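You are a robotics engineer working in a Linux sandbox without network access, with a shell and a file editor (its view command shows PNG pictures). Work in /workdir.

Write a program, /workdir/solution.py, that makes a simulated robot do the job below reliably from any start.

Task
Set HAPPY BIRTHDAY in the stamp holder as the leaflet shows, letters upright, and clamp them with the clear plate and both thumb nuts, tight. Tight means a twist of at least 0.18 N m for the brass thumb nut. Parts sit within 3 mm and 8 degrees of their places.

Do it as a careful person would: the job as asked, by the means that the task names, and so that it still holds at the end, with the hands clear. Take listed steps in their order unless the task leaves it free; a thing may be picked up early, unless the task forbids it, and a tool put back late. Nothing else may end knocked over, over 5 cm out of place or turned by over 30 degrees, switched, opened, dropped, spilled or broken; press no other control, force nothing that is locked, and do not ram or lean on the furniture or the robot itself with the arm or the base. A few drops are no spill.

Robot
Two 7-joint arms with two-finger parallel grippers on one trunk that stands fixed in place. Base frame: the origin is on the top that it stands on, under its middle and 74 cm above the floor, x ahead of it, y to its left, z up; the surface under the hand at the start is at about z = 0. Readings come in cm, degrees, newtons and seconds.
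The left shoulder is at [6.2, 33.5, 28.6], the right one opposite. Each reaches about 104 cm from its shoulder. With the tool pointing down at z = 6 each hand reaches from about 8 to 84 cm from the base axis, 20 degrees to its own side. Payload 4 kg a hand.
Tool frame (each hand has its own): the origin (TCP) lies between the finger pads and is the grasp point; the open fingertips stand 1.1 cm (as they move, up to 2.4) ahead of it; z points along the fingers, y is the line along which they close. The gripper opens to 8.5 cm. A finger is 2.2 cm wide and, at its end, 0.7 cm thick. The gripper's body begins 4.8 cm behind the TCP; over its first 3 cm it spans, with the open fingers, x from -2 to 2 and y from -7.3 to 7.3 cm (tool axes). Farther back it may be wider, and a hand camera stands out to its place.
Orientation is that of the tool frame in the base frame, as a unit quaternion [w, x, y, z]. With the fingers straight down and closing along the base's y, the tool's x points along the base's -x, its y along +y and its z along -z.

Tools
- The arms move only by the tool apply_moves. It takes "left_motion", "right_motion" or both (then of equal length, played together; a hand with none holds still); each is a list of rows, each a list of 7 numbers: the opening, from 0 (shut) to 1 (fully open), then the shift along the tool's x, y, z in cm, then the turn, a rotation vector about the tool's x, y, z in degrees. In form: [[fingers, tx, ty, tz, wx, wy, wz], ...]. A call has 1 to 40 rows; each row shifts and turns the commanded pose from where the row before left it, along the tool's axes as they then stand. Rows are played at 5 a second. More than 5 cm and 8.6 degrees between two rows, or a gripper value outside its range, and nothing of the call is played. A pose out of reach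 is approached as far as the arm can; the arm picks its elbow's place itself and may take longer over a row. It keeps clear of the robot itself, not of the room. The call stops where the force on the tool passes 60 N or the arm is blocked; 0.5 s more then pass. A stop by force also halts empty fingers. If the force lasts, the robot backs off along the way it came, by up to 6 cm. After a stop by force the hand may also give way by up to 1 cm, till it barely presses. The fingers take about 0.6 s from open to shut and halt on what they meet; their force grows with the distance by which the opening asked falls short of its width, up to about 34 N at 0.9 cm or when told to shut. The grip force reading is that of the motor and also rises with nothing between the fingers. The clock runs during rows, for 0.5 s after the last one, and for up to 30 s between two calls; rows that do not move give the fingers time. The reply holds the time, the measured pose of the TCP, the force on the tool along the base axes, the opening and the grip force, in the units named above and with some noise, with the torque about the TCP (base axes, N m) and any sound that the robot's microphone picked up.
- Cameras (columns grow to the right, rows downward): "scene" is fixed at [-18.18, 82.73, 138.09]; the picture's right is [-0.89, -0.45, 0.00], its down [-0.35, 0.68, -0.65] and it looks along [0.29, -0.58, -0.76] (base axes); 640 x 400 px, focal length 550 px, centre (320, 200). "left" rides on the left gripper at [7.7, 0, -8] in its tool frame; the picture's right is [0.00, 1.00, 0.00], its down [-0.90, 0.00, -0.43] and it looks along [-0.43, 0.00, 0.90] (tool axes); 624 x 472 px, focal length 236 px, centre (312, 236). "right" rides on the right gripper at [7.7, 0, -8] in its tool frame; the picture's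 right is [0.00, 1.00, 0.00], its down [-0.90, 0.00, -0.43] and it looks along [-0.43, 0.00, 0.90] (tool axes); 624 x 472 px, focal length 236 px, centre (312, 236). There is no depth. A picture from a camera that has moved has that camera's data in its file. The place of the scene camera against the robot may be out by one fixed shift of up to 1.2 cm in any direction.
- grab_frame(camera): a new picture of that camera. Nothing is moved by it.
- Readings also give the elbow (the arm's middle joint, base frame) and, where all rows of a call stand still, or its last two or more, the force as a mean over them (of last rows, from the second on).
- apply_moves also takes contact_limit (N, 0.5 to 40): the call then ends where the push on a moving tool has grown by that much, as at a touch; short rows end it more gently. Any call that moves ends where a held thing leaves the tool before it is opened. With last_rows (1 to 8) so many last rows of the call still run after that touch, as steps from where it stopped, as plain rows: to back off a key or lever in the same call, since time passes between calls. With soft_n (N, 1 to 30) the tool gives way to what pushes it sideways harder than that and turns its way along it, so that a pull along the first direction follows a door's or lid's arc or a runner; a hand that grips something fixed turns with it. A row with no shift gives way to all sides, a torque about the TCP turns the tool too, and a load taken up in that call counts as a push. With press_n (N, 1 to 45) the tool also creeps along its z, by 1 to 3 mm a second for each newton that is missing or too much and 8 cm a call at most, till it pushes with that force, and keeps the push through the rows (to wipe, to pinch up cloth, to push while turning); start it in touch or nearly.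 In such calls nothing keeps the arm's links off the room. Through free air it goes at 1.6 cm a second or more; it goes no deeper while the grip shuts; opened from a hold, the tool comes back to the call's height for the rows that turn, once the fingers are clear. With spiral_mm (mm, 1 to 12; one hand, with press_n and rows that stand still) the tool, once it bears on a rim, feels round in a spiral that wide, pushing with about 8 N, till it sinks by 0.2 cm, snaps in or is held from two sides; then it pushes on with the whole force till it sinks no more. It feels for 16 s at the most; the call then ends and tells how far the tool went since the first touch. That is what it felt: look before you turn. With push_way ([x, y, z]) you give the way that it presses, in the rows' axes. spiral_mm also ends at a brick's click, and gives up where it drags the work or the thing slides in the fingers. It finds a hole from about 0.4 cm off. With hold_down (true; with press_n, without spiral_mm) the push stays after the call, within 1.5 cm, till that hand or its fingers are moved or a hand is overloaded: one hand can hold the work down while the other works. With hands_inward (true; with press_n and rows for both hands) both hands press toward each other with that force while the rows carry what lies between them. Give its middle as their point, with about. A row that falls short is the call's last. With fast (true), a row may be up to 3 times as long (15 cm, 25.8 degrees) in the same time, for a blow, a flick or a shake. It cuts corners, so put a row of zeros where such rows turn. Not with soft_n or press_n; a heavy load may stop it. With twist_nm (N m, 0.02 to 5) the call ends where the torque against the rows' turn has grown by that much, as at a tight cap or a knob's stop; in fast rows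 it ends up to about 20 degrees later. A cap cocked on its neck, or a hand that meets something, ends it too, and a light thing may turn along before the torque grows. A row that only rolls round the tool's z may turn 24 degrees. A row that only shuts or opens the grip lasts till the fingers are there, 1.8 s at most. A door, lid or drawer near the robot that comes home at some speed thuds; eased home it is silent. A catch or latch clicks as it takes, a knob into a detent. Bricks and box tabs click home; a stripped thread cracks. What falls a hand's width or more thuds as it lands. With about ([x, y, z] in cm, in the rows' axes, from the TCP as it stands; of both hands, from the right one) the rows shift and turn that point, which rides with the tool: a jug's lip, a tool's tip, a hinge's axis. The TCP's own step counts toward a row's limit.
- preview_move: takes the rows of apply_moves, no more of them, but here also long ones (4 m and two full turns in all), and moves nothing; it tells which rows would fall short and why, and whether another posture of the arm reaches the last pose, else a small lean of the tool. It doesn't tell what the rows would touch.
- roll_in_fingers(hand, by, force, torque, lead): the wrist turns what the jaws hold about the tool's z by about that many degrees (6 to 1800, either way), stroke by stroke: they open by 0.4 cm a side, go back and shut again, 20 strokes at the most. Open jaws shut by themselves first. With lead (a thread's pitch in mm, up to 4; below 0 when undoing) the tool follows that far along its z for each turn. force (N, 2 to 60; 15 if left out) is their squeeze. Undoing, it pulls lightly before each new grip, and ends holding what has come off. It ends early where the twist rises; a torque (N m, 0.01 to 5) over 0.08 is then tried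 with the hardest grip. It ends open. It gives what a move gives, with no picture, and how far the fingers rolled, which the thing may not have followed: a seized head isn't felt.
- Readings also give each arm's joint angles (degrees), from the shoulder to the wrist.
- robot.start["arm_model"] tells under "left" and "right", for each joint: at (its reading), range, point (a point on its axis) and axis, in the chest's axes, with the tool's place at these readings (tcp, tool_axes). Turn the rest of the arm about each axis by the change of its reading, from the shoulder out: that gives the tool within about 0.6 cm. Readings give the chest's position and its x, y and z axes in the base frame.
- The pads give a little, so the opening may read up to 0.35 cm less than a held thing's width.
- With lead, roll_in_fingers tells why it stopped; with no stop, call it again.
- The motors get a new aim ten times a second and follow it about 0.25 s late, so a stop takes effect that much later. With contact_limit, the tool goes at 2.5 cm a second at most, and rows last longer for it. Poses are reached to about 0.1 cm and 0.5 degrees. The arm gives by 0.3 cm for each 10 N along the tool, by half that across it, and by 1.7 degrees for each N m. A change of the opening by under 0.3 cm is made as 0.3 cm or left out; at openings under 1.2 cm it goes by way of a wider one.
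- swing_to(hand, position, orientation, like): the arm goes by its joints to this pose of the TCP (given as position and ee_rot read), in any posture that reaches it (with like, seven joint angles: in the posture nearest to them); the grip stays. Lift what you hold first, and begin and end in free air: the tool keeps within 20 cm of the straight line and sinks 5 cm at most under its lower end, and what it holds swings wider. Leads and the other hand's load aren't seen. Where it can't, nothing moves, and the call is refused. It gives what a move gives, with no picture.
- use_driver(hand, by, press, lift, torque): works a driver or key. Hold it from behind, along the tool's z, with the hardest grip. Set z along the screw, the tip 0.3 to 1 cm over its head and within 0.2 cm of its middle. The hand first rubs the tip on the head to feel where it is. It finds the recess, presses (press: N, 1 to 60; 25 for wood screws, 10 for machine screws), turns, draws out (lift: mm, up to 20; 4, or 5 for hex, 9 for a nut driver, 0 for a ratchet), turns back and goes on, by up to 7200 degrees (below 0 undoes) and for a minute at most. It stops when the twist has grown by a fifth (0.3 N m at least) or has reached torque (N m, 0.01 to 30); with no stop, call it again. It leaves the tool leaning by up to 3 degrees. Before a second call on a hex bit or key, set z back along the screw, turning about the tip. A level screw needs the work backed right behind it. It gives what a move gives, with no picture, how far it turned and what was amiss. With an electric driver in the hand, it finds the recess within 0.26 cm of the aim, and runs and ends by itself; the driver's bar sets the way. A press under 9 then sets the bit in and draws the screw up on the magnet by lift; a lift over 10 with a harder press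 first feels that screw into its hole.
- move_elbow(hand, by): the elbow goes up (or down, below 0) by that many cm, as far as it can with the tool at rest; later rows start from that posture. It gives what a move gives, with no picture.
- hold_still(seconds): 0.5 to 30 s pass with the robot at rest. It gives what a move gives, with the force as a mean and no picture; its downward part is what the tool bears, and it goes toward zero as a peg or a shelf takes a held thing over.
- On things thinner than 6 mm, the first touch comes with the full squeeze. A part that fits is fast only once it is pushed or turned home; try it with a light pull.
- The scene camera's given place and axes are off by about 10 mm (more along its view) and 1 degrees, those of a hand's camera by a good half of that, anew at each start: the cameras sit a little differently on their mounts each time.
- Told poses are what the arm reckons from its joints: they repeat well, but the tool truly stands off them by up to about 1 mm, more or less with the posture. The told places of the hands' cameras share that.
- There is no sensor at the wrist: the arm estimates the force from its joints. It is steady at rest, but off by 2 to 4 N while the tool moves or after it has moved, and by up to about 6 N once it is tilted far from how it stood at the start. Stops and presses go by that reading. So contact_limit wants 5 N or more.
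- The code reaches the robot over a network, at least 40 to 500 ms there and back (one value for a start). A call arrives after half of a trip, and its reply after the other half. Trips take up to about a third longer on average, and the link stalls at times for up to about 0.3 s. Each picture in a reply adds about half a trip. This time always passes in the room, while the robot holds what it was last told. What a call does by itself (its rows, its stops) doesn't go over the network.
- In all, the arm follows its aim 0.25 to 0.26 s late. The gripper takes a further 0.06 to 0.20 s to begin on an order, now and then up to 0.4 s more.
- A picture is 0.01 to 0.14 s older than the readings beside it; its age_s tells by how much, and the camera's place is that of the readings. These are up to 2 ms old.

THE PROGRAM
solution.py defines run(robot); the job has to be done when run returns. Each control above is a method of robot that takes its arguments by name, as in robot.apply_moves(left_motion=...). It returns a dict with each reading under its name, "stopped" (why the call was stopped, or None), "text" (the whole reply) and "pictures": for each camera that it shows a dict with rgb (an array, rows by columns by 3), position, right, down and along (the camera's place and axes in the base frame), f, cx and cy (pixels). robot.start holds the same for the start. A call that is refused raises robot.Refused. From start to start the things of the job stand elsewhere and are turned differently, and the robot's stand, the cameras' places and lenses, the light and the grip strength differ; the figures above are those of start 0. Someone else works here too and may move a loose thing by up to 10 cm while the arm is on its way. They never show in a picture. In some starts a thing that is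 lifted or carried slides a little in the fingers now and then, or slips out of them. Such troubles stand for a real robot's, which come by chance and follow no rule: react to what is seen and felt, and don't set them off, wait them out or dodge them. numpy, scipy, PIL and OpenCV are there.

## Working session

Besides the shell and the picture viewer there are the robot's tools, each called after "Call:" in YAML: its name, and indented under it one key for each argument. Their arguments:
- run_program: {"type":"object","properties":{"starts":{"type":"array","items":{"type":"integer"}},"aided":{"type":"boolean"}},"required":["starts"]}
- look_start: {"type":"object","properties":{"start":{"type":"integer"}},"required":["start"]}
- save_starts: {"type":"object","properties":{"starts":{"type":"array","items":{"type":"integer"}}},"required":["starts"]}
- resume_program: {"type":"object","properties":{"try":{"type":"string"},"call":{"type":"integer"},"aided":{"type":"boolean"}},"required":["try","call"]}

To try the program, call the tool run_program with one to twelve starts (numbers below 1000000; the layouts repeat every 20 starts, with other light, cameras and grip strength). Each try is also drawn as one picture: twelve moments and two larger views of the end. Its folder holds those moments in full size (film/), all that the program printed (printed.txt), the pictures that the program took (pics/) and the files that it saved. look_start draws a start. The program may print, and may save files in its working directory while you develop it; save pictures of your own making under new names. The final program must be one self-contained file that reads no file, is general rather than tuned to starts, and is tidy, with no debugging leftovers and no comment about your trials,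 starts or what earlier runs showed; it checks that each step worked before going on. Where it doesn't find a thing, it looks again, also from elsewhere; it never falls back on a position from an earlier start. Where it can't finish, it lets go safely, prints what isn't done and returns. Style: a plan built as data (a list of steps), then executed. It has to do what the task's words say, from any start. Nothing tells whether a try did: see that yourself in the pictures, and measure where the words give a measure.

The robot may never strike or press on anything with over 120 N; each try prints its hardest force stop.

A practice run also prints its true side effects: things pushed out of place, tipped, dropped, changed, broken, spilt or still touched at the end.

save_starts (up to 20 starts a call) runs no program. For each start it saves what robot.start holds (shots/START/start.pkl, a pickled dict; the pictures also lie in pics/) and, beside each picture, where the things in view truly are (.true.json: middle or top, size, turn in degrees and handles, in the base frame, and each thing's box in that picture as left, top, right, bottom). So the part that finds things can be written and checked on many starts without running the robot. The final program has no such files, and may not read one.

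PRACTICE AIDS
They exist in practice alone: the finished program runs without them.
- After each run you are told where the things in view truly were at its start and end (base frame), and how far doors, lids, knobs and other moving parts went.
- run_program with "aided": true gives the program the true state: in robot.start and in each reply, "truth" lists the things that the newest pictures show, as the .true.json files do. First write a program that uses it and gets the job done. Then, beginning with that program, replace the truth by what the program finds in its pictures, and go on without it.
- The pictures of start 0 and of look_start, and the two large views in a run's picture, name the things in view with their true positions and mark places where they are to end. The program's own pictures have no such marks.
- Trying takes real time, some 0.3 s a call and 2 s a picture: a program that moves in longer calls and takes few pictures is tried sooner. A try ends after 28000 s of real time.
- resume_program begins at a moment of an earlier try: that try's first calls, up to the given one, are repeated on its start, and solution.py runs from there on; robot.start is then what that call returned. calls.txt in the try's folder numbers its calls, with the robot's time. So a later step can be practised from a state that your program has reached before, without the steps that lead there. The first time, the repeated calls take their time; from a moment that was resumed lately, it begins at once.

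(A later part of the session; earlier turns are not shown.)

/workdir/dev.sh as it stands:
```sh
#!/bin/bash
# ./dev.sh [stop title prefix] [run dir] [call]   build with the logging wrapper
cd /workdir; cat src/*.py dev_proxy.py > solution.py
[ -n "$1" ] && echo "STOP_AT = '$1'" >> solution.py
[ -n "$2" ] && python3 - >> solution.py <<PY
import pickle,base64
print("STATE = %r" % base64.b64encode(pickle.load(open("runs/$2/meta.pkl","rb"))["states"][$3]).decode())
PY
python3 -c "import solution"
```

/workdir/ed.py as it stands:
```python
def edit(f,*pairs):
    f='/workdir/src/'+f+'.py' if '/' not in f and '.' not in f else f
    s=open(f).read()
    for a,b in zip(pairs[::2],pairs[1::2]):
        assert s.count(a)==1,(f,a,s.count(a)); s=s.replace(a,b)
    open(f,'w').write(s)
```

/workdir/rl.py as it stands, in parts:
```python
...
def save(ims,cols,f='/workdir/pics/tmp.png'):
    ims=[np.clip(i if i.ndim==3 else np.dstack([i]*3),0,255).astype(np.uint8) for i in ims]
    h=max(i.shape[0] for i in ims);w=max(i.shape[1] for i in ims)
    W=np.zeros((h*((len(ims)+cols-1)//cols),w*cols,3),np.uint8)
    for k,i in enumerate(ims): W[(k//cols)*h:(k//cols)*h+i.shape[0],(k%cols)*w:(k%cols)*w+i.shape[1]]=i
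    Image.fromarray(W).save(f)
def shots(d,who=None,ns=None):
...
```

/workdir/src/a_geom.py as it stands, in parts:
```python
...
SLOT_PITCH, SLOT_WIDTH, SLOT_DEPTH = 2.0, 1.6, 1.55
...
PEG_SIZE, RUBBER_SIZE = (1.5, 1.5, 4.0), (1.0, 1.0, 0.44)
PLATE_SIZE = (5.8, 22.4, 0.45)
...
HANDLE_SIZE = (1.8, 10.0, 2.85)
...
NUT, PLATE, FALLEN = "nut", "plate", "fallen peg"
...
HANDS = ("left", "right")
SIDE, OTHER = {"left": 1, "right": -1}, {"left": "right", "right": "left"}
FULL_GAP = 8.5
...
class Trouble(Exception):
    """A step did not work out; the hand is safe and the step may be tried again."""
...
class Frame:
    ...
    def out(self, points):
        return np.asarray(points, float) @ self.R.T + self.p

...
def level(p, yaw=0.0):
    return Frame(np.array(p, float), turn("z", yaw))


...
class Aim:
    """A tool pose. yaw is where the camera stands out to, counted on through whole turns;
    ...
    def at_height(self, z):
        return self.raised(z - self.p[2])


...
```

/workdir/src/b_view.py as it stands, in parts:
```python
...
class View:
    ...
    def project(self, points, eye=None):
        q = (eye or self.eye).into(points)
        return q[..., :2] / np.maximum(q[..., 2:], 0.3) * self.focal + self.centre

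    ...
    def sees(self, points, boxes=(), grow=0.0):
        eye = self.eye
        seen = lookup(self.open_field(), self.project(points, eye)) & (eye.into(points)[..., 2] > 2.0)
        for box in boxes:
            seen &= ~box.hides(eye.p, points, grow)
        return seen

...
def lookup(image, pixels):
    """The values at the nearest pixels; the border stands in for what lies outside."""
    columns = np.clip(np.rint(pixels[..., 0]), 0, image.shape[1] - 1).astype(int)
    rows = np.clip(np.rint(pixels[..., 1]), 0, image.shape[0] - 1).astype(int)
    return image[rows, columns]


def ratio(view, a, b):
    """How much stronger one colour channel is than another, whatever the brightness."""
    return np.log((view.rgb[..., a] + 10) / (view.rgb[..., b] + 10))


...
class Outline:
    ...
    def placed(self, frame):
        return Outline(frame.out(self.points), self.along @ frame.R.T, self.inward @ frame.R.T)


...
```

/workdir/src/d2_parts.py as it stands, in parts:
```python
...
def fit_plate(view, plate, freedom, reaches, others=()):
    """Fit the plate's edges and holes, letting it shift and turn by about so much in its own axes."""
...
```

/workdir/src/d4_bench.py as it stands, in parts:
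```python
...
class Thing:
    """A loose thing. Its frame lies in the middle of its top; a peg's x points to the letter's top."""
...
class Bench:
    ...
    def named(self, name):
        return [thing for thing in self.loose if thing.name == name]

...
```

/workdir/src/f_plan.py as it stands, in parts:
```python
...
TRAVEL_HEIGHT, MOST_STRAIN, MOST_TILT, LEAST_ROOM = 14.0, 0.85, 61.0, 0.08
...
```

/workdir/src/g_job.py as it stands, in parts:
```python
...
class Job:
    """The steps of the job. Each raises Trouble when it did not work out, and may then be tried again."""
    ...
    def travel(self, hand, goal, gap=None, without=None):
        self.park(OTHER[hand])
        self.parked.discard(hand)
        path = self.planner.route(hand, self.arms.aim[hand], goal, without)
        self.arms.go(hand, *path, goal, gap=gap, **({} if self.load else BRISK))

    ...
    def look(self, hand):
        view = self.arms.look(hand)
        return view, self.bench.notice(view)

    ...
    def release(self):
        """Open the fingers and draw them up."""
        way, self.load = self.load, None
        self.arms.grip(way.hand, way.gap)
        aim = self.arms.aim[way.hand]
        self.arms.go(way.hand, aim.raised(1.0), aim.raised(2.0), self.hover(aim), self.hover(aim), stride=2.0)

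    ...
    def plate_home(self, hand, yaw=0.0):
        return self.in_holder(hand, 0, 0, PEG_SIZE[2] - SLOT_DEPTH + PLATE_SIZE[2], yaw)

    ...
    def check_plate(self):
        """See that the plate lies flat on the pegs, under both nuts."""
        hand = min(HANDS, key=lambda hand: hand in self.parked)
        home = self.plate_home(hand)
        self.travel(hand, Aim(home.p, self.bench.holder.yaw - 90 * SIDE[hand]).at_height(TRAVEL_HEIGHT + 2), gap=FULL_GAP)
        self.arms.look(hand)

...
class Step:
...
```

```bash
cd /workdir && cat src/e_arm.py src/f_plan.py dev_proxy.py rl.py
```

```text
# ---------------------------------------------------------------- the arms

JOINT_STEP = 10.5                                  # up to this much a row, the arm turns its joints as little as it can
BRISK = dict(stride=8.0, swing=15.0, fast=True)


class Arms:
    """Both arms: where they are told to be, and the calls that move them."""

    def __init__(self, robot):
        self.robot, self.reply = robot, robot.start
        self.model = {hand: {key: np.array(value) for key, value in robot.start["arm_model"][hand].items()}
                      for hand in HANDS}
        self.chest = Frame(np.array(robot.start["chest position"], float))
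        self.shoulder = {hand: self.chest.out(self.model[hand]["point"][1]) for hand in HANDS}
        self.sense = {hand: np.sign(self.model[hand]["axis"][[0, 6], 2]) for hand in HANDS}
        self.elbow_bound = self.shoulder["right"][1] - 8.0          # the least y that an elbow may have
        self.opening = {hand: self.gap(hand) for hand in HANDS}
        self.mount = {hand: CAMERA_MOUNT for hand in HANDS}
        self.aim = {hand: self.here(hand) for hand in HANDS}

    # ---- readings

    def tool(self, hand):
        w, x, y, z = self.reply[hand + "_ee_rot"]
        return Frame(np.array(self.reply[hand + "_position"], float), Rotation.from_quat([x, y, z, w]).as_matrix())

    def joints(self, hand):
        return np.array(self.reply[hand + "_joint angles"], float)

    def gap(self, hand):
        return self.reply[hand + "_finger_gap"]

    def here(self, hand):
        """The measured pose; the last joint settles the yaw's number of whole turns."""
        tool = self.tool(hand)
        return Aim.of(tool, azimuth(self.reach(hand, tool)) + self.sense[hand][1] * self.joints(hand)[6])

    def look(self, hand):
        return View(hand, self.robot.grab_frame(camera=hand)["pictures"][hand], self.gap(hand), self.mount[hand])

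    def note(self, hand, reply, goal=None):
        """Take in a reply, and tell whether the goal was reached. The commanded pose is
        only known by reckoning, so it is drawn toward the measured one."""
        self.reply = reply
        here = self.aim[hand] = self.here(hand)
        if goal is None or reply["stopped"] or here.differs(goal, 0.7, 2.5):
            return False
        self.aim[hand] = goal.toward(here, np.clip(np.linalg.norm(here.p - goal.p) / 0.2, 0.3, 1.0))
        return True

    # ---- postures

    def reach(self, hand, tool):
        """From the shoulder to the wrist."""
        return tool.p - WRIST_TO_TCP * tool.R[:, 2] - self.shoulder[hand]

    def aim_for(self, hand, tool):
        """A tool frame as the aim that twists the wrist least."""
        return Aim.of(tool, azimuth(self.reach(hand, tool)) + 25 * SIDE[hand])

    def strain(self, hand, aim):
        """How near a pose brings the arm to its limits, with the elbow on top: 0 is at ease, 1 is at an end.
        A twist that would make the arm swing its elbow outward is allowed less."""
        tool = aim.frame
        reach = self.reach(hand, tool)
        length = np.linalg.norm(reach)
        if not 24.8 < length < 72.0:
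            return 9.0
        along = (length ** 2 + UPPER_ARM ** 2 - FOREARM ** 2) / (2 * length)
        elbow = unit(reach) * along + unit(square_to(UP, reach)) * np.sqrt(UPPER_ARM ** 2 - along ** 2)
        bend = angle_between(reach - elbow, tool.R[:, 2])
        plain = aim.yaw - azimuth(reach)
        twist = SIDE[hand] * (plain + wrap(azimuth(tool.R.T @ (reach - elbow)) - plain))
        elbow, wrist = self.shoulder[hand] + elbow, self.shoulder[hand] + reach
        links = np.array([elbow, (elbow + wrist) / 2, wrist, (wrist + tool.p) / 2])[:, None, :2]
        body = np.linalg.norm(links - [self.chest.p[:2], self.shoulder[OTHER[hand]][:2]], axis=2).min()
        slant = np.clip(-aim.lean - 20, 0, 20) / 20              # a hand that leans far back can't avoid much twist
        return max(0.0, (twist - 105 - 18 * slant) / 60, (-twist - 90 - 48 * slant) / 35,
                   (bend - 95) / 20, (30 - bend) / 22,
                   (29 - length) / 4.2, (length - 66) / 6, (self.elbow_bound + 6 - elbow[1]) / 6, (19 - body) / 5,
                   (8 - wrist[0]) / 8)

    def skeleton(self, hand, joints):
        """The tool's frame at some joint angles, and a point on each joint's axis and its direction."""
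        model, moved, points, axes = self.model[hand], self.chest, [], []
        for point, axis, change in zip(model["point"], unit(model["axis"]), joints - model["at"]):
            points.append(moved.out(point))
            axes.append(moved.R @ axis)
            R = spin(axis * change)
            moved = moved @ Frame(point - R @ point, R)
        return moved @ Frame(model["tcp"], model["tool_axes"].T), np.array(points), np.array(axes)

    def nearest_joints(self, hand, joints, goal):
        """The joint angles that bring the tool to a frame close by."""
        for _ in range(2):
            tool, points, axes = self.skeleton(hand, joints)
            miss = np.r_[(goal.p - tool.p) / 100, Rotation.from_matrix(goal.R @ tool.R.T).as_rotvec()]
            jacobian = np.vstack([np.cross(axes, tool.p - points).T / 100, axes.T])
            joints = joints + np.clip(np.degrees(np.linalg.lstsq(jacobian, miss, rcond=1e-3)[0]), -12, 12)
        return joints

    def elbow(self, hand, joints):
        """The elbow's place, and how far it has swung from the top about the line from shoulder to wrist."""
        _, shoulder, _, elbow, _, wrist, _ = self.skeleton(hand, joints)[1]
        return elbow, angle_between(square_to(elbow - shoulder, wrist - shoulder), square_to(UP, wrist - shoulder))

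    def strays(self, hand, joints):
        """Whether a posture is one that raising the elbow should mend."""
        place, swung = self.elbow(hand, joints)
        return (place[1] < self.elbow_bound or swung > 40 or abs(joints[2]) > 62
                or swung > 12 and (abs(joints[5]) > 108 or np.abs(joints[[0, 4, 6]]).max() > 150))

    def raise_elbow(self, hand):
        """Bring the elbow back on top. An arm that is bent over backward is swung round, if it is high up."""
        aim, joints = self.aim[hand], self.joints(hand)
        try:
            if joints[1] < 0 and abs(joints[2]) > 45 and aim.p[2] > 22:
                outward = azimuth(self.reach(hand, aim.frame))
                first, last = self.sense[hand] * (outward, aim.yaw - outward)
                self.note(hand, self.robot.swing_to(
                    hand=hand, position=self.reply[hand + "_position"], orientation=self.reply[hand + "_ee_rot"],
                    like=np.array([first, 15, 0, joints[3], 0, joints[5], last]).tolist()))
            elif self.elbow(hand, joints)[1] > 3 or abs(joints[2]) > 25:
                self.note(hand, self.robot.move_elbow(hand=hand, by=15), aim)
        except self.robot.Refused:
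            pass

    # ---- moves

    def foresee(self, hand, path, stride, swing):
        """The poses of the rows that lead along a path, and the joint angles that the arm will have at each."""
        aims, postures, joints = [], [], self.joints(hand)
        for start, end in zip([self.aim[hand], *path], path):
            track = [joints]
            shares = np.linspace(0, 1, 3 * step_count(start, end, stride, swing) + 1)
            for share in shares[1:]:
                joints = self.nearest_joints(hand, joints, start.toward(end, share).frame)
                track.append(joints)
            clock = np.r_[0, np.cumsum(np.maximum(np.abs(np.diff(track, axis=0)).max(1) / JOINT_STEP, 1 / 3))]
            for share in np.interp(np.linspace(0, clock[-1], int(np.ceil(clock[-1] - 1e-6)) + 1)[1:], clock, shares):
                aims.append(start.toward(end, share))
                postures.append(track[np.abs(shares - share).argmin()])
        return aims, postures

    def motion(self, hand, aims):
        """The rows from the commanded pose through the aims, as an argument for a call."""
        rows, opening = [], float(np.clip(self.opening[hand] / FULL_GAP, 0, 1))
        for before, after in zip([self.aim[hand], *aims], aims):
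            step = before.frame.inverse() @ after.frame
            rows.append([opening, *step.p.tolist(), *Rotation.from_matrix(step.R).as_rotvec(degrees=True).tolist()])
        return {hand + "_motion": rows}

    def can_follow(self, hand, path):
        try:
            reply = self.robot.preview_move(**self.motion(hand, list(steps_along([self.aim[hand], *path], 40, 60))))
        except self.robot.Refused:
            return False
        return "fall short" not in reply["text"]

    def move(self, hand, *path, gap=None, stride=4.8, swing=8.3, **options):
        """Follow a path, and raise the elbow wherever it would stray. Tells whether the hand got to the end."""
        self.opening[hand] = self.opening[hand] if gap is None else gap
        raised = False
        while path:
            aims, postures = self.foresee(hand, path, stride, swing)
            count = next((k for k, joints in enumerate(postures[:40]) if self.strays(hand, joints)), 40)
            if count < 40 and not raised:
                self.raise_elbow(hand)
                raised = True
                continue
            count = max(count, 3)
            elbows = [self.elbow(hand, joints)[0][1] for joints in [self.joints(hand), *postures[:count]]]
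            if min(elbows) < min(elbows[0] - 0.5, self.elbow_bound - 1.5):
                raise Trouble(f"the {hand} elbow would come too near the wall")
            reply = self.robot.apply_moves(**self.motion(hand, aims[:count]), **options)
            if not self.note(hand, reply, aims[:count][-1]):
                return False
            path, raised = aims[count:], False
        return True

    def go(self, hand, *path, **options):
        """Follow a path through free air."""
        if not self.move(hand, *path, **options):
            raise Trouble(f"the {hand} hand did not get where it was sent: {self.reply['stopped'] or 'it fell short'}")

    def grip(self, hand, gap):
        self.opening[hand] = gap
        self.reply = self.robot.apply_moves(**{hand + "_motion": [[gap / FULL_GAP, 0, 0, 0, 0, 0, 0]]})
        return self.gap(hand)

    def feel(self, hand):
        """Press straight down lightly and feel round in a small spiral for the way in."""
        rows = [[self.opening[hand] / FULL_GAP, 0, 0, 0, 0, 0, 0]] * 3
        down = (-self.tool(hand).R[2]).tolist()
        self.note(hand, self.robot.apply_moves(**{hand + "_motion": rows}, press_n=8, spiral_mm=3, push_way=down))

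    def screw(self, hand, angle, torque):
        """Turn what is between the fingers down its thread. Gives the angle made, and whether it took the torque."""
        self.note(hand, self.robot.roll_in_fingers(hand=hand, by=angle, lead=10 * THREAD_LEAD, torque=torque))
        self.opening[hand] = self.gap(hand)
        return self.reply["fingers rolled"], "rose to the torque" in self.reply["text"]


def step_count(start, end, stride, swing):
    angle = np.hypot(end.yaw - start.yaw, end.lean - start.lean) + abs(end.roll - start.roll)
    return int(np.ceil(max(1, np.linalg.norm(end.p - start.p) / stride - 1e-6, angle / swing - 1e-6)))


def steps_along(path, stride, swing):
    """Poses along a path, after its first one, no farther apart than a stride and a swing."""
    for start, end in zip(path, path[1:]):
        count = step_count(start, end, stride, swing)
        yield from (start.toward(end, (k + 1) / count) for k in range(count))


# ---------------------------------------------------------------- choosing grasps and routes

TRAVEL_HEIGHT, MOST_STRAIN, MOST_TILT, LEAST_ROOM = 14.0, 0.85, 61.0, 0.08


@dataclass(frozen=True, eq=False)
class Way:
    """How a thing is to be carried: the hand, its hold, and its poses at both ends."""
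    thing: Thing
    hand: str
    held: Frame
    width: float
    gap: float
    pick: Aim
    cost: float
    goal: Frame = None
    place: Aim = None


def holds(thing):
    """The ways to pinch a thing, in its own frame: the line along which the fingers close, the point between
    the pads, its width there, how much wider they open, the hand's leans and the pads' sideways shifts."""
    x, y, z = np.eye(3)
    if thing.name == PLATE:
        return [(x, (HANDLE_SIZE[2] - 1.4) * z, HANDLE_SIZE[0], 1.6, (0,), (0,))]
    if thing.name == NUT:
        return [(turn("z", a)[0], -0.5 * z, 2 * NUT_RADIUS, 1.2, (0, -10, 10, -20, 20), (0,)) for a in range(0, 180, 30)]
    if thing.name != FALLEN:
        return [(line, -0.9 * z, PEG_SIZE[0], play, (0, -10, 10, -20, 20), (0, 0.25, -0.25, 0.5, -0.5))
                for line in (x, y) for play in (1.1, 0.6)]
    leans = (0, -15, 15, -30, 30, 35, -40, -47, -60)
    return ([(line, -depth * z, PEG_SIZE[0], play, leans, (0,))
             for line in (x, y) for depth in (1.5, 0.8, 2.3) for play in (1.1, 0.6)]
            + [(z, -PEG_SIZE[2] / 2 * z, PEG_SIZE[2], play, leans[:5], (0, 0.4, -0.4, 0.75, -0.75))
               for play in (1.3, 0.7)])


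def room(aim, gap, boxes):
    """The least distance between the hand and the boxes, up to 1 cm."""
    points, wanted = hand_points(round(gap, 1))
    points, least = aim.frame.out(points), 1.0
    for box in boxes:
        if box.distance(aim.p) < 14 or box.top > 12 or abs(aim.lean) > 25:
            low = points[:, 2] < box.top + 1.5
            least = min(least, np.min(box.distance(points[low]) - wanted[low], initial=1.0))
    return least


def tightness(way, aim, boxes):
    """What the want of room costs at one end of a way, with the fingers open and with them shut."""
    cost = 0.0
    for gap, wanted in ((way.gap, 0.42), (way.width, 0.55)):
        least = room(aim, gap, boxes)
        if least < LEAST_ROOM:
            return np.inf
        cost += 1.5 * max(wanted - least, 0)
    return cost


class Planner:
    def __init__(self, arms, bench):
        self.arms, self.bench, self.shunned = arms, bench, []

    def effort(self, hand, aim):
        """What a pose costs the arm; infinite where it is out of bounds."""
        strain, beyond = self.arms.strain(hand, aim), -SIDE[hand] * self.bench.holder.into(aim.p)[1]
        if strain > MOST_STRAIN or beyond > 18:
            return np.inf
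        failures = sum(hand == other and not aim.differs(failed, 1.8, 8) for other, failed in self.shunned)
        return strain + 0.004 * abs(aim.lean) + 0.01 * max(beyond, 0) + 0.7 * failures

    def picks(self, thing):
        ways = []
        for line, point, width, play, leans, shifts in holds(thing):
            line, point = thing.frame.R @ line, thing.frame.out(point)
            if abs(line[2]) > 0.75:
                continue
            down, floor = unit(line * line[2] - UP), self.bench.floor(point, slots=False)
            for sign, lean, shift, lift in itertools.product((1, -1), leans, shifts, (0, 0.35)):
                R = np.column_stack([np.cross(sign * line, down), sign * line, down]) @ turn("y", -lean)
                tool = Frame(point, R).nudged(np.r_[shift, 0, 0.85 - fingertip(width), 0, 0, 0])
                tips = tool.out([(s * 1.1, 0, fingertip(width)) for s in (1, -1)])
                tool = tool.shifted((max(0.0, floor + 0.25 - tips[:, 2].min()) + lift) * UP)
                for hand in HANDS if thing.name == FALLEN or not lift else ():
                    aim = self.arms.aim_for(hand, tool)
                    cost = self.effort(hand, aim) + 0.1 * abs(shift) + 0.6 * lift + 0.3 * (play < 1) + 0.3 * (width > 3)
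                    if cost < np.inf:
                        ways.append(Way(thing, hand, tool.inverse() @ thing.frame, width, width + play, aim, cost))
        return ways

    def best(self, picks, goals, known=None):
        """The cheapest way from one of the picks to one of the goal frames that leaves the hand room, or None."""
        options, known = [], {} if known is None else known
        for way, goal in itertools.product(picks, goals):
            if goal.R[2] @ way.held.R[2] < -np.cos(np.radians(MOST_TILT)):
                place = self.arms.aim_for(way.hand, goal @ way.held.inverse())
                cost = way.cost + self.effort(way.hand, place) + abs(place.yaw - way.pick.yaw) / 2000
                if cost < np.inf and abs(place.roll) < 15:
                    options.append((cost, way, goal, place))
        chosen, boxes = None, self.bench.obstacles(picks[0].thing) if picks else []
        for cost, way, goal, place in sorted(options, key=lambda option: option[0]):
            if chosen and cost >= chosen.cost:
                break
            if way not in known:
                known[way] = tightness(way, way.pick, boxes)
            cost += known[way]
            if cost < (chosen.cost if chosen else np.inf):
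                cost += tightness(way, place, boxes)
            if cost < (chosen.cost if chosen else np.inf):
                chosen = replace(way, cost=cost, goal=goal, place=place)
        return chosen

    def aside(self, picks, poses, most=np.inf):
        """A way to one of the free spots; poses(spot) gives groups of frames that the thing may take there."""
        thing, known = picks[0].thing, {}

        def merit(entry):
            spot, clear = entry
            ease = min(self.effort(hand, self.arms.aim_for(hand, Aim(spot + 5 * UP, -90 * SIDE[hand]).frame))
                       for hand in HANDS)
            return ease - 0.2 * min(clear, 5) + 0.01 * np.linalg.norm(spot - thing.frame.p)

        for spot, _ in sorted(self.bench.free_spots(thing), key=merit)[:14]:
            for goals in poses(spot):
                way = self.best(picks, goals, known)
                if way and way.cost < most:
                    return way
        return None

    def upright(self, picks, yaws=range(0, 360, 30), most=np.inf):
        """A way to stand a thing on a free spot, or None."""
        def poses(spot):
            yield [level(spot + picks[0].thing.size[2] * UP, self.bench.holder.yaw + yaw) for yaw in yaws]

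        return self.aside(picks, poses, most) if picks else None

    def laid_down(self, picks):
        """A way to lay a fallen peg where it can be taken at a slant and stood up, or None."""
        def poses(spot):
            peg = picks[0].thing
            for heading in self.bench.holder.yaw + np.array([90, -90, 135, -135, 45, -45, 180, 0]):
                frames = [lying(spot + PEG_SIZE[0] / 2 * UP, heading, 0, roll) for roll in range(0, 360, 90)]
                before, peg.frame = peg.frame, frames[0]
                after = self.best(self.picks(peg), [level(spot + PEG_SIZE[2] * UP, a) for a in range(0, 360, 45)])
                peg.frame = before
                if after is not None and after.cost < 2.1:
                    yield frames

        return self.aside(picks, poses) if picks else None

    def route(self, hand, start, goal, without=None):
        """A path that rises, crosses over all that stands on the board, and comes down to the goal."""
        tall = [box for box in self.bench.obstacles(without) if box.top > 12]
        up, over = (aim.at_height(max(aim.p[2], TRAVEL_HEIGHT)) for aim in (start, goal))
        detour = [Aim(self.bench.holder.out([12, np.clip(self.bench.holder.into(aim.p)[1], -38, 38), 0]), aim.yaw)
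                  .at_height(max(aim.p[2], TRAVEL_HEIGHT + 3)) for aim in (up, over)]
        allowed = max(MOST_STRAIN, self.arms.strain(hand, start), self.arms.strain(hand, up)) + 0.1
        direct = all(self.arms.strain(hand, aim) < allowed and room(aim, 4.0, tall) > 0.5
                     for aim in steps_along([up, over], 4.0, 15.0))
        return [up] * (2 if up.p[2] > start.p[2] + 0.5 else 0) + ([] if direct else detour) + [over, over, goal]


# ================= development wrapper
import time, pickle, io, sys, base64, traceback, re, copyreg
STATE = None
STOP_AT = None
def _rebuild(name):
    return object.__new__(globals()[name])
class _P(pickle.Pickler):
    def persistent_id(self, o):
        if isinstance(o, Proxy): return 'robot'
        if isinstance(o, type) and globals().get(o.__name__) is o and o.__module__ == Frame.__module__: return 'class ' + o.__name__
        if o is CAMERA_MOUNT: return 'mount'
    def reducer_override(self, o):
        if not isinstance(o, type) and type(o).__module__ == Frame.__module__ and hasattr(o, '__dict__') and not callable(o):
            return (copyreg._reconstructor, (type(o), object, None), dict(vars(o))) if not isinstance(o, Slot) else (Slot, (o.letter, o.x, o.y))
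        return NotImplemented
def dumps(o):
    b = io.BytesIO(); _P(b).dump(o); return b.getvalue()
def loads(b, robot=None):
    class U(pickle.Unpickler):
        def persistent_load(self, k):
            return robot if k == 'robot' else CAMERA_MOUNT if k == 'mount' else globals()[k.split()[1]]
    return U(io.BytesIO(b)).load()
class Proxy:
    def __init__(s, robot):
        s.r, s.start, s.Refused, s.n, s.log, s.meta, s.job = robot, robot.start, robot.Refused, 0, open('log.txt', 'w'), [], None
        s.states = {}
    def say(s, *a):
        print(*a, file=s.log); s.log.flush()
    def __getattr__(s, name):
        f = getattr(s.r, name)
        def call(**k):
            fr, chain = sys._getframe(1), []
            while fr and fr.f_code.co_name not in ('attempt', 'run'):
                chain.append(fr.f_code.co_name); fr = fr.f_back
            who = '<'.join(c for c in chain if c not in ('move', 'go', '<genexpr>', '<listcomp>'))
            hand = k.get('hand') or k.get('camera') or ('left' if 'left_motion' in k else 'right')
            opts = ' '.join('%s=%s' % (a, len(b) if a.endswith('motion') else np.round(b, 2).tolist() if isinstance(b, (list, float)) else b) for a, b in k.items() if a not in ('hand', 'camera'))
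            s.n += 1
            try: r = f(**k)
            except s.Refused as e:
                s.say(s.n, name, who, opts, 'REFUSED', e); raise
            if name == 'grab_frame':
                j = s.job
                s.meta.append(dict(n=s.n, hand=hand, who=who, gap=j.arms.gap(hand), truth=r.get('truth'), state=dumps((j.arms.mount[hand], j.load, j.bench, j.holder))))
                s.say(s.n, 'PIC', hand, who, len(s.meta))
            elif name == 'preview_move':
                if 'fall short' in r['text']: s.say(s.n, 'preview', hand, who, r['text'][:300])
            else:
                w, x, y, z = r[hand + '_ee_rot']; a = Aim.of(Frame(np.array(r[hand + '_position']), Rotation.from_quat([x, y, z, w]).as_matrix()), 0)
                extra = ' | '.join(l for l in r['text'].split('\n') if not re.match(r'(t|left.*|right.*|chest .*|truth.*|head pan.*|stops so far):', l) and l.strip())
                s.say(s.n, 't%.1f' % r['t'], name.replace('apply_moves', 'mv'), who, opts.replace('_motion', ''), '->', np.round(a.p, 2).tolist(), 'y%.1f l%.1f r%.1f' % (a.yaw, a.lean, a.roll), 'g%.2f' % r[hand + '_finger_gap'],
                      'F', np.round(r[hand + '_ft_force'], 1).tolist(), extra[:400], 'J', *np.round(r[hand + '_joint angles']).astype(int).tolist())
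                if r.get('truth') is not None: s.truth = r['truth']
            return r
        return call
_attempt, _Job = attempt, Job
def run(robot):
    p = Proxy(robot); t0 = time.process_time(); first = 0
    if STATE:
        first, p.n, job = loads(base64.b64decode(STATE), p)
        job.__dict__.setdefault('turns', {STUD_Y: 0.0, -STUD_Y: 0.0})
        if 'left_position' in robot.start: job.arms.reply = robot.start
    else:
        job = Job(p)
    p.job = job
    try:
        for number, step in enumerate(PLAN):
            if number < first: continue
            if STOP_AT and step.title.startswith(STOP_AT): print('dev stop'); return
            for k in range(step.tries):
                job.arms.reply = {a: b for a, b in job.arms.reply.items() if a != 'pictures'}
                p.states[p.n] = dumps((number, p.n, job)); p.say('==', step.title, 'try', k, 'after call', p.n, 'cpu %.0f' % (time.process_time() - t0))
                if attempt(p, '[%d] ' % p.n + step.title, step.action, job, *step.arguments): break
                p.say('-- trouble')
                any(attempt(p, 'getting clear', job.recover) for _ in range(3))
            else:
                print('Not done:', step.title); return
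        print('done, t=%.0f cpu=%.0f' % (job.arms.reply['t'], time.process_time() - t0))
    except Exception:
        print(traceback.format_exc()[-1500:])
    finally:
        p.log.close(); pickle.dump(dict(meta=p.meta, states=p.states), open('meta.pkl', 'wb'))
"""load the pictures of a run made with dev_proxy"""
import pickle,glob,sys,os,time,json,types
from PIL import Image
exec(''.join(open(f).read() for f in sorted(glob.glob('/workdir/src/*.py'))+['/workdir/dev_proxy.py']))
def save(ims,cols,f='/workdir/pics/tmp.png'):
    ims=[np.clip(i if i.ndim==3 else np.dstack([i]*3),0,255).astype(np.uint8) for i in ims]
    h=max(i.shape[0] for i in ims);w=max(i.shape[1] for i in ims)
    W=np.zeros((h*((len(ims)+cols-1)//cols),w*cols,3),np.uint8)
    for k,i in enumerate(ims): W[(k//cols)*h:(k//cols)*h+i.shape[0],(k%cols)*w:(k%cols)*w+i.shape[1]]=i
    Image.fromarray(W).save(f)
def shots(d,who=None,ns=None):
    d='/workdir/runs/'+d; M=pickle.load(open(d+'/meta.pkl','rb'))['meta']
    files=[f for f in sorted(glob.glob(d+'/pics/*.png'),key=lambda f:int(os.path.basename(f).split('_')[0])) if not os.path.basename(f).startswith('000')][-len(M):]
    assert len(files)==len(M),(len(files),len(M))
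    for m,f in zip(M,files):
        if (who and who not in m['who']) or (ns and m['n'] not in ns): continue
        j=json.load(open(f[:-3]+'json')); j['rgb']=np.array(Image.open(f).convert('RGB'))
        mount,load,bench,holder=loads(m['state'])
        yield types.SimpleNamespace(n=m['n'],who=m['who'],view=View(m['hand'],j,m['gap'],mount),load=load,bench=bench,holder=holder,truth=m['truth'],file=f,pic=j)
def crop(v,p,size=70,z=3):
    u=v.project(np.asarray(p)); im=cv2.resize(cv2.getRectSubPix(v.rgb,(size,size),tuple(map(float,u))),None,fx=z,fy=z,interpolation=cv2.INTER_CUBIC)
    return im,(lambda P:((v.project(P)-u+size/2)*z))
def draw(im,to,boxes,col=(0,255,0)):
    for b in boxes:
        c=to(b.corners())
        for i in range(8):
            for k in (1,2,4):
                if not i&k: cv2.line(im,tuple(np.round(c[i]).astype(int).tolist()),tuple(np.round(c[i|k]).astype(int).tolist()),col,1)
```

```bash
cd /workdir && ls runs | tail -12; grep -n "PIC" runs/014*/log.txt | head -20; grep "PIC" runs/013_start3/log.txt | tail -14
```

```text
012_start5
012_start6
012_start7
013_start0
013_start1
013_start11
013_start17
013_start3
013_start6
013_start7
013_start9
014_start3
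3:265 PIC right look<look<take<start_nut<turn_nut 1
8:270 PIC right look<bring<start_nut<turn_nut 2
14:276 PIC right look<see_nut<turn_nut 3
29:291 PIC right look<see_nut<turn_nut 4
32:294 PIC right look<look<take<start_nut<turn_nut 5
37:299 PIC right look<bring<start_nut<turn_nut 6
44:306 PIC left look<see_nut<turn_nut 7
67:329 PIC left look<see_nut<turn_nut 8
71:332 PIC right look<see_nut<turn_nut<tighten_nut 9
88:349 PIC right look<see_nut<turn_nut<tighten_nut 10
92:352 PIC left look<see_nut<turn_nut<tighten_nut 11
99:359 PIC left look<see_nut<turn_nut<tighten_nut 12
103:362 PIC right look<see_nut<turn_nut<tighten_nut 13
107:365 PIC right look<look<look_from<survey<find<start_nut<turn_nut<tighten_nut 14
109:368 PIC right look<look<look_from<survey<find<start_nut<turn_nut<tighten_nut 15
111:371 PIC right look<look<look_from<survey<find<start_nut<turn_nut<tighten_nut 16
113:374 PIC right look<look<look_from<survey<find<start_nut<turn_nut<tighten_nut 17
115:377 PIC right look<look<look_from<survey<find<start_nut<turn_nut<tighten_nut 18
118:381 PIC left look<look<look_from<survey<find<start_nut<turn_nut<tighten_nut 19
120:384 PIC left look<look<look_from<survey<find<start_nut<turn_nut<tighten_nut 20
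419 PIC right look<bring<put_down<recover 94
423 PIC right look<look<put_down<recover 95
426 PIC right look<look<take<start_nut<turn_nut 96
431 PIC right look<bring<start_nut<turn_nut 97
439 PIC right look<bring<put_down<recover 98
443 PIC right look<look<put_down<recover 99
446 PIC right look<look<take<start_nut<turn_nut 100
451 PIC right look<bring<start_nut<turn_nut 101
459 PIC right look<bring<put_down<recover 102
463 PIC right look<look<put_down<recover 103
466 PIC right look<look<take<start_nut<turn_nut 104
471 PIC right look<bring<start_nut<turn_nut 105
479 PIC right look<bring<put_down<recover 106
483 PIC right look<look<put_down<recover 107
```

```bash
cd /workdir && grep -n "lay the plate" -A16 runs/013_start3/log.txt | cut -c1-190 | head -24; cat > t_pl.py <<'E'
from rl import *
ims=[]
for s in shots('014_start3',ns=[270,276,291,306,349]):
    ims.append(s.view.rgb)
    home=s.holder[s.view.hand]@level([0,0,PEG_SIZE[2]-SLOT_DEPTH+PLATE_SIZE[2]])
    others=[b for t in s.bench.things if t.name==NUT for b in t.boxes]
    print(s.n, fit_plate(s.view,home,(0.2,0.2,0.1,0.3,0.3,1),(4,3,2,1.5),others)[1])
save(ims[:4],2)
E
python3 t_pl.py
```

```text
234:== lay the plate over the studs try 0 after call 248 cpu 23
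235-249 t452.1 mv park<take<lay_plate left=12 fast=True -> [39.07, 46.1, 16.27] y-70.5 l-0.1 r0.3 g8.53 F [0.9, -0.1, 0.2]  J -31 18 -11 116 5 47 87
236-251 t455.2 mv travel<take<lay_plate right=9 fast=True -> [33.65, 8.11, 9.21] y89.7 l0.1 r0.1 g3.37 F [1.7, -1.6, 1.2]  J 52 39 -6 93 5 48 30
237-252 PIC right look<look<take<lay_plate 66
238-253 t458.4 mv take<lay_plate right=5 contact_limit=9 -> [33.43, 7.94, 5.76] y90.2 l-0.2 r-0.3 g3.37 F [3.3, -1.5, 0.4]  J 52 42 -6 96 6 42 29
239-254 t459.7 mv grip<take<lay_plate right=1 -> [33.43, 7.95, 5.78] y90.2 l-0.2 r-0.2 g1.80 F [3.2, -1.5, 0.3]  J 52 42 -6 96 6 42 29
240-255 t461.4 mv take<lay_plate right=3 contact_limit=20 -> [33.46, 7.94, 7.89] y90.2 l-0.2 r-0.2 g1.80 F [2.4, -0.5, -0.7]  J 52 40 -6 95 6 45 29
241-256 t463.9 mv travel<bring<lay_plate right=8 -> [33.45, 7.93, 8.72] y90.2 l-0.1 r-0.2 g1.80 F [1.7, -1.3, -0.2]  J 52 39 -6 94 5 46 30
242-257 PIC right look<bring<lay_plate 67
243-258 t467.4 mv travel<bring<lay_plate right=9 -> [21.94, 7.74, 12.22] y90.2 l-0.4 r0.1 g1.80 F [2.4, -1.1, -1.2]  J 63 30 -8 104 5 46 17
244-259 PIC right look<bring<lay_plate 68
245-260 t472.1 mv lower<seat<lay_plate right=13 contact_limit=7 -> [22.0, 7.85, 9.11] y90.2 l-0.3 r-0.0 g1.80 F [2.5, -2.0, -0.4] stopped in row 13 (right hand): the force on the tool change
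246-261 t473.6 mv grip<release<lay_plate right=1 -> [21.93, 7.78, 9.11] y90.2 l-0.3 r-0.0 g3.43 F [3.2, -2.6, -0.4]  J 64 33 -6 106 5 41 17
247-262 t475.2 mv release<lay_plate right=4 -> [21.94, 7.78, 12.53] y90.2 l-0.3 r-0.0 g3.43 F [1.1, -1.2, -0.3]  J 64 30 -7 104 5 46 17
248-== run down the left nut try 0 after call 262 cpu 24
249-264 t479.2 mv travel<take<start_nut<turn_nut right=10 fast=True -> [39.68, 4.15, 7.57] y30.2 l0.2 r0.3 g4.05 F [1.0, -1.6, 1.5]  J 53 41 9 93 -9 46 -10
250-265 PIC right look<look<take<start_nut<turn_nut 69
270 0.5164835164835165
276 0.20833333333333334
291 0.0
306 0.0
349 0.0
```

View /workdir/pics/tmp.png

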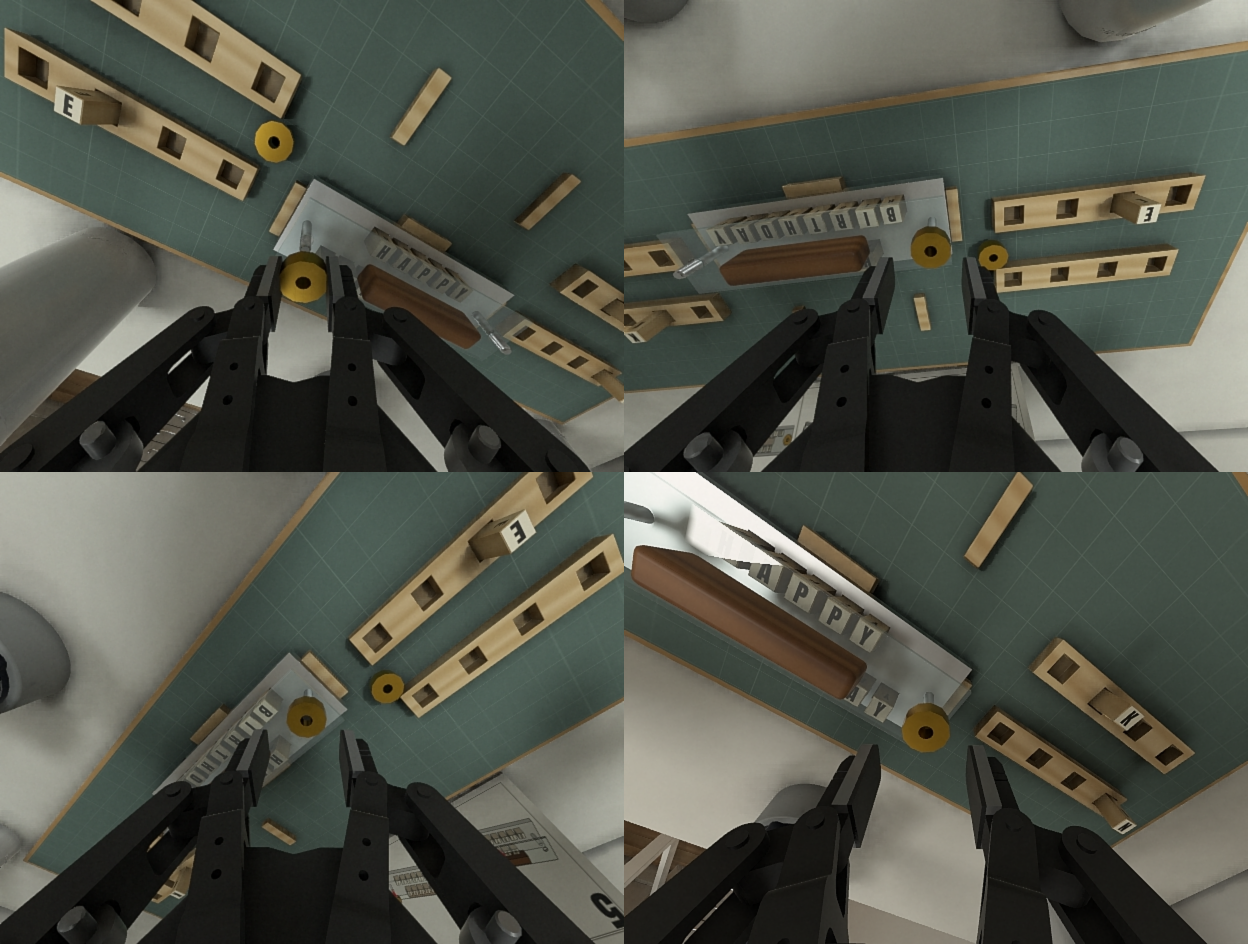

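```bash
cd /workdir && cat > t_pl.py <<'E'
from rl import *
def hs(view,plate):
    top=plate.out([(x,y,HANDLE_SIZE[2]) for x in (-0.4,0,0.4) for y in np.linspace(-4,4,17)])
    seen=view.sees(top)
    r=lookup(ratio(view,0,1),view.project(top[seen]))
    return seen.sum(), np.round(np.percentile(r,[10,50,90]),2) if seen.any() else None
for d in sorted(glob.glob('runs/013*'))+['runs/014_start3']:
    d=os.path.basename(d)
    for s in shots(d,'lay_plate'):
        home=s.holder[s.view.hand]@level([0,0,PEG_SIZE[2]-SLOT_DEPTH+PLATE_SIZE[2]])
        if 'take' in s.who:
            print(d,s.n,'rest',*hs(s.view,s.bench.named(PLATE)[0].frame),end=' ')
    for s in list(shots(d,'check_letters'))[-1:]:
        home=s.holder[s.view.hand]@level([0,0,PEG_SIZE[2]-SLOT_DEPTH+PLATE_SIZE[2]])
        print('absent',*hs(s.view,home),end=' ')
    for s in list(shots(d,'bring<start_nut'))[:1]:
        home=s.holder[s.view.hand]@level([0,0,PEG_SIZE[2]-SLOT_DEPTH+PLATE_SIZE[2]])
        print('on',*hs(s.view,home),end=' ')
    print()
E
python3 t_pl.py
```

```text
013_start0 346 rest 51 [0.29 0.3  0.33] absent 51 [-0.05 -0.05 -0.02] on 47 [0.27 0.28 0.29] 


013_start17 242 rest 51 [0.15 0.2  0.25] absent 51 [-0.02  0.    0.02] on 46 [0.28 0.29 0.3 ] 
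013_start3 252 rest 51 [0.29 0.3  0.33] absent 51 [0.01 0.01 0.03] on 37 [0.22 0.29 0.3 ] 

013_start7 282 rest 51 [0.34 0.36 0.38] absent 51 [0.05 0.07 0.08] on 36 [0.3  0.32 0.33] 
013_start9 283 rest 51 [0.35 0.38 0.41] absent 51 [0.04 0.04 0.05] on 33 [0.37 0.38 0.39] 
on 37 [0.25 0.29 0.31] 
```

```bash
cd /workdir && cat ed.py && python3 - <<'E'
from ed import edit
edit('d2_parts','''def spot_plate(view, heights, others):''','''def shows_handle(view, plate):
    """Whether the plate's brown handle shows where it should; one that is out of sight is taken on trust."""
    def redness(xs, z):
        points = plate.out([(x, y, z) for x in xs for y in np.linspace(-4, 4, 17)])
        return lookup(ratio(view, 0, 1), view.project(points[view.sees(points)]))

    handle, beside = redness((-0.4, 0, 0.4), HANDLE_SIZE[2]), redness((-2.4, 2.4), 0)
    return min(len(handle), len(beside)) < 5 or np.median(handle) > np.percentile(beside, 20) + 0.07


def spot_plate(view, heights, others):''')
edit('g_job','''        self.bench.placed[PLATE] = Thing(PLATE, goal)
        self.release()
''','''        self.release()
        self.bench.placed[PLATE] = Thing(PLATE, goal)
        if not shows_handle(self.arms.look(way.hand), goal):
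            del self.bench.placed[PLATE]
            raise Trouble("the plate does not lie on the pegs")
''','''        self.release()
        self.bench.placed[PLATE] = Thing(PLATE, goal)
''','''        self.bench.placed[PLATE] = Thing(PLATE, goal)
        self.release()
''','''    def check_plate(self):
        """See that the plate lies flat on the pegs, under both nuts."""
        hand = min(HANDS, key=lambda hand: hand in self.parked)
        home = self.plate_home(hand)
        self.travel(hand, Aim(home.p, self.bench.holder.yaw - 90 * SIDE[hand]).at_height(TRAVEL_HEIGHT + 2), gap=FULL_GAP)
        self.arms.look(hand)

''','','''    Step("check the plate", Job.check_plate, tries=2),
''','')
E
grep -n "def lay_plate" -A20 src/g_job.py; ./dev.sh
```

```text
def edit(f,*pairs):
    f='/workdir/src/'+f+'.py' if '/' not in f and '.' not in f else f
    s=open(f).read()
    for a,b in zip(pairs[::2],pairs[1::2]):
        assert s.count(a)==1,(f,a,s.count(a)); s=s.replace(a,b)
    open(f,'w').write(s)
389:    def lay_plate(self):
390-        if PLATE in self.bench.placed:
391-            return
392-        plates = self.find(PLATE)
393-        way = self.best_way(plates, [self.plate_home("left", yaw) for yaw in (0, 180)]) or self.make_room(plates[0])
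394-        self.take(way)
395-        yaw = 180.0 * (abs(wrap(way.goal.yaw - self.bench.holder.yaw)) > 90)
396-        self.bring(way.thing.frame, 3.0)
397-        self.follow_holder(self.bring(self.plate_home(way.hand, yaw), 3.2))
398-        goal = self.plate_home(way.hand, yaw)
399-        if not self.seat(goal, STUD_HEIGHT - PEG_SIZE[2] + SLOT_DEPTH):
400-            raise Trouble("the plate does not go over the studs")
401-        self.bench.placed[PLATE] = Thing(PLATE, goal)
402-        self.release()
403-        if not shows_handle(self.arms.look(way.hand), goal):
404-            del self.bench.placed[PLATE]
405-            raise Trouble("the plate does not lie on the pegs")
406-
407-    def on_stud(self, hand, stud, bottom, yaw=0.0):
408-        return self.in_holder(hand, 0, stud, bottom + NUT_HEIGHT, yaw)
409-
```

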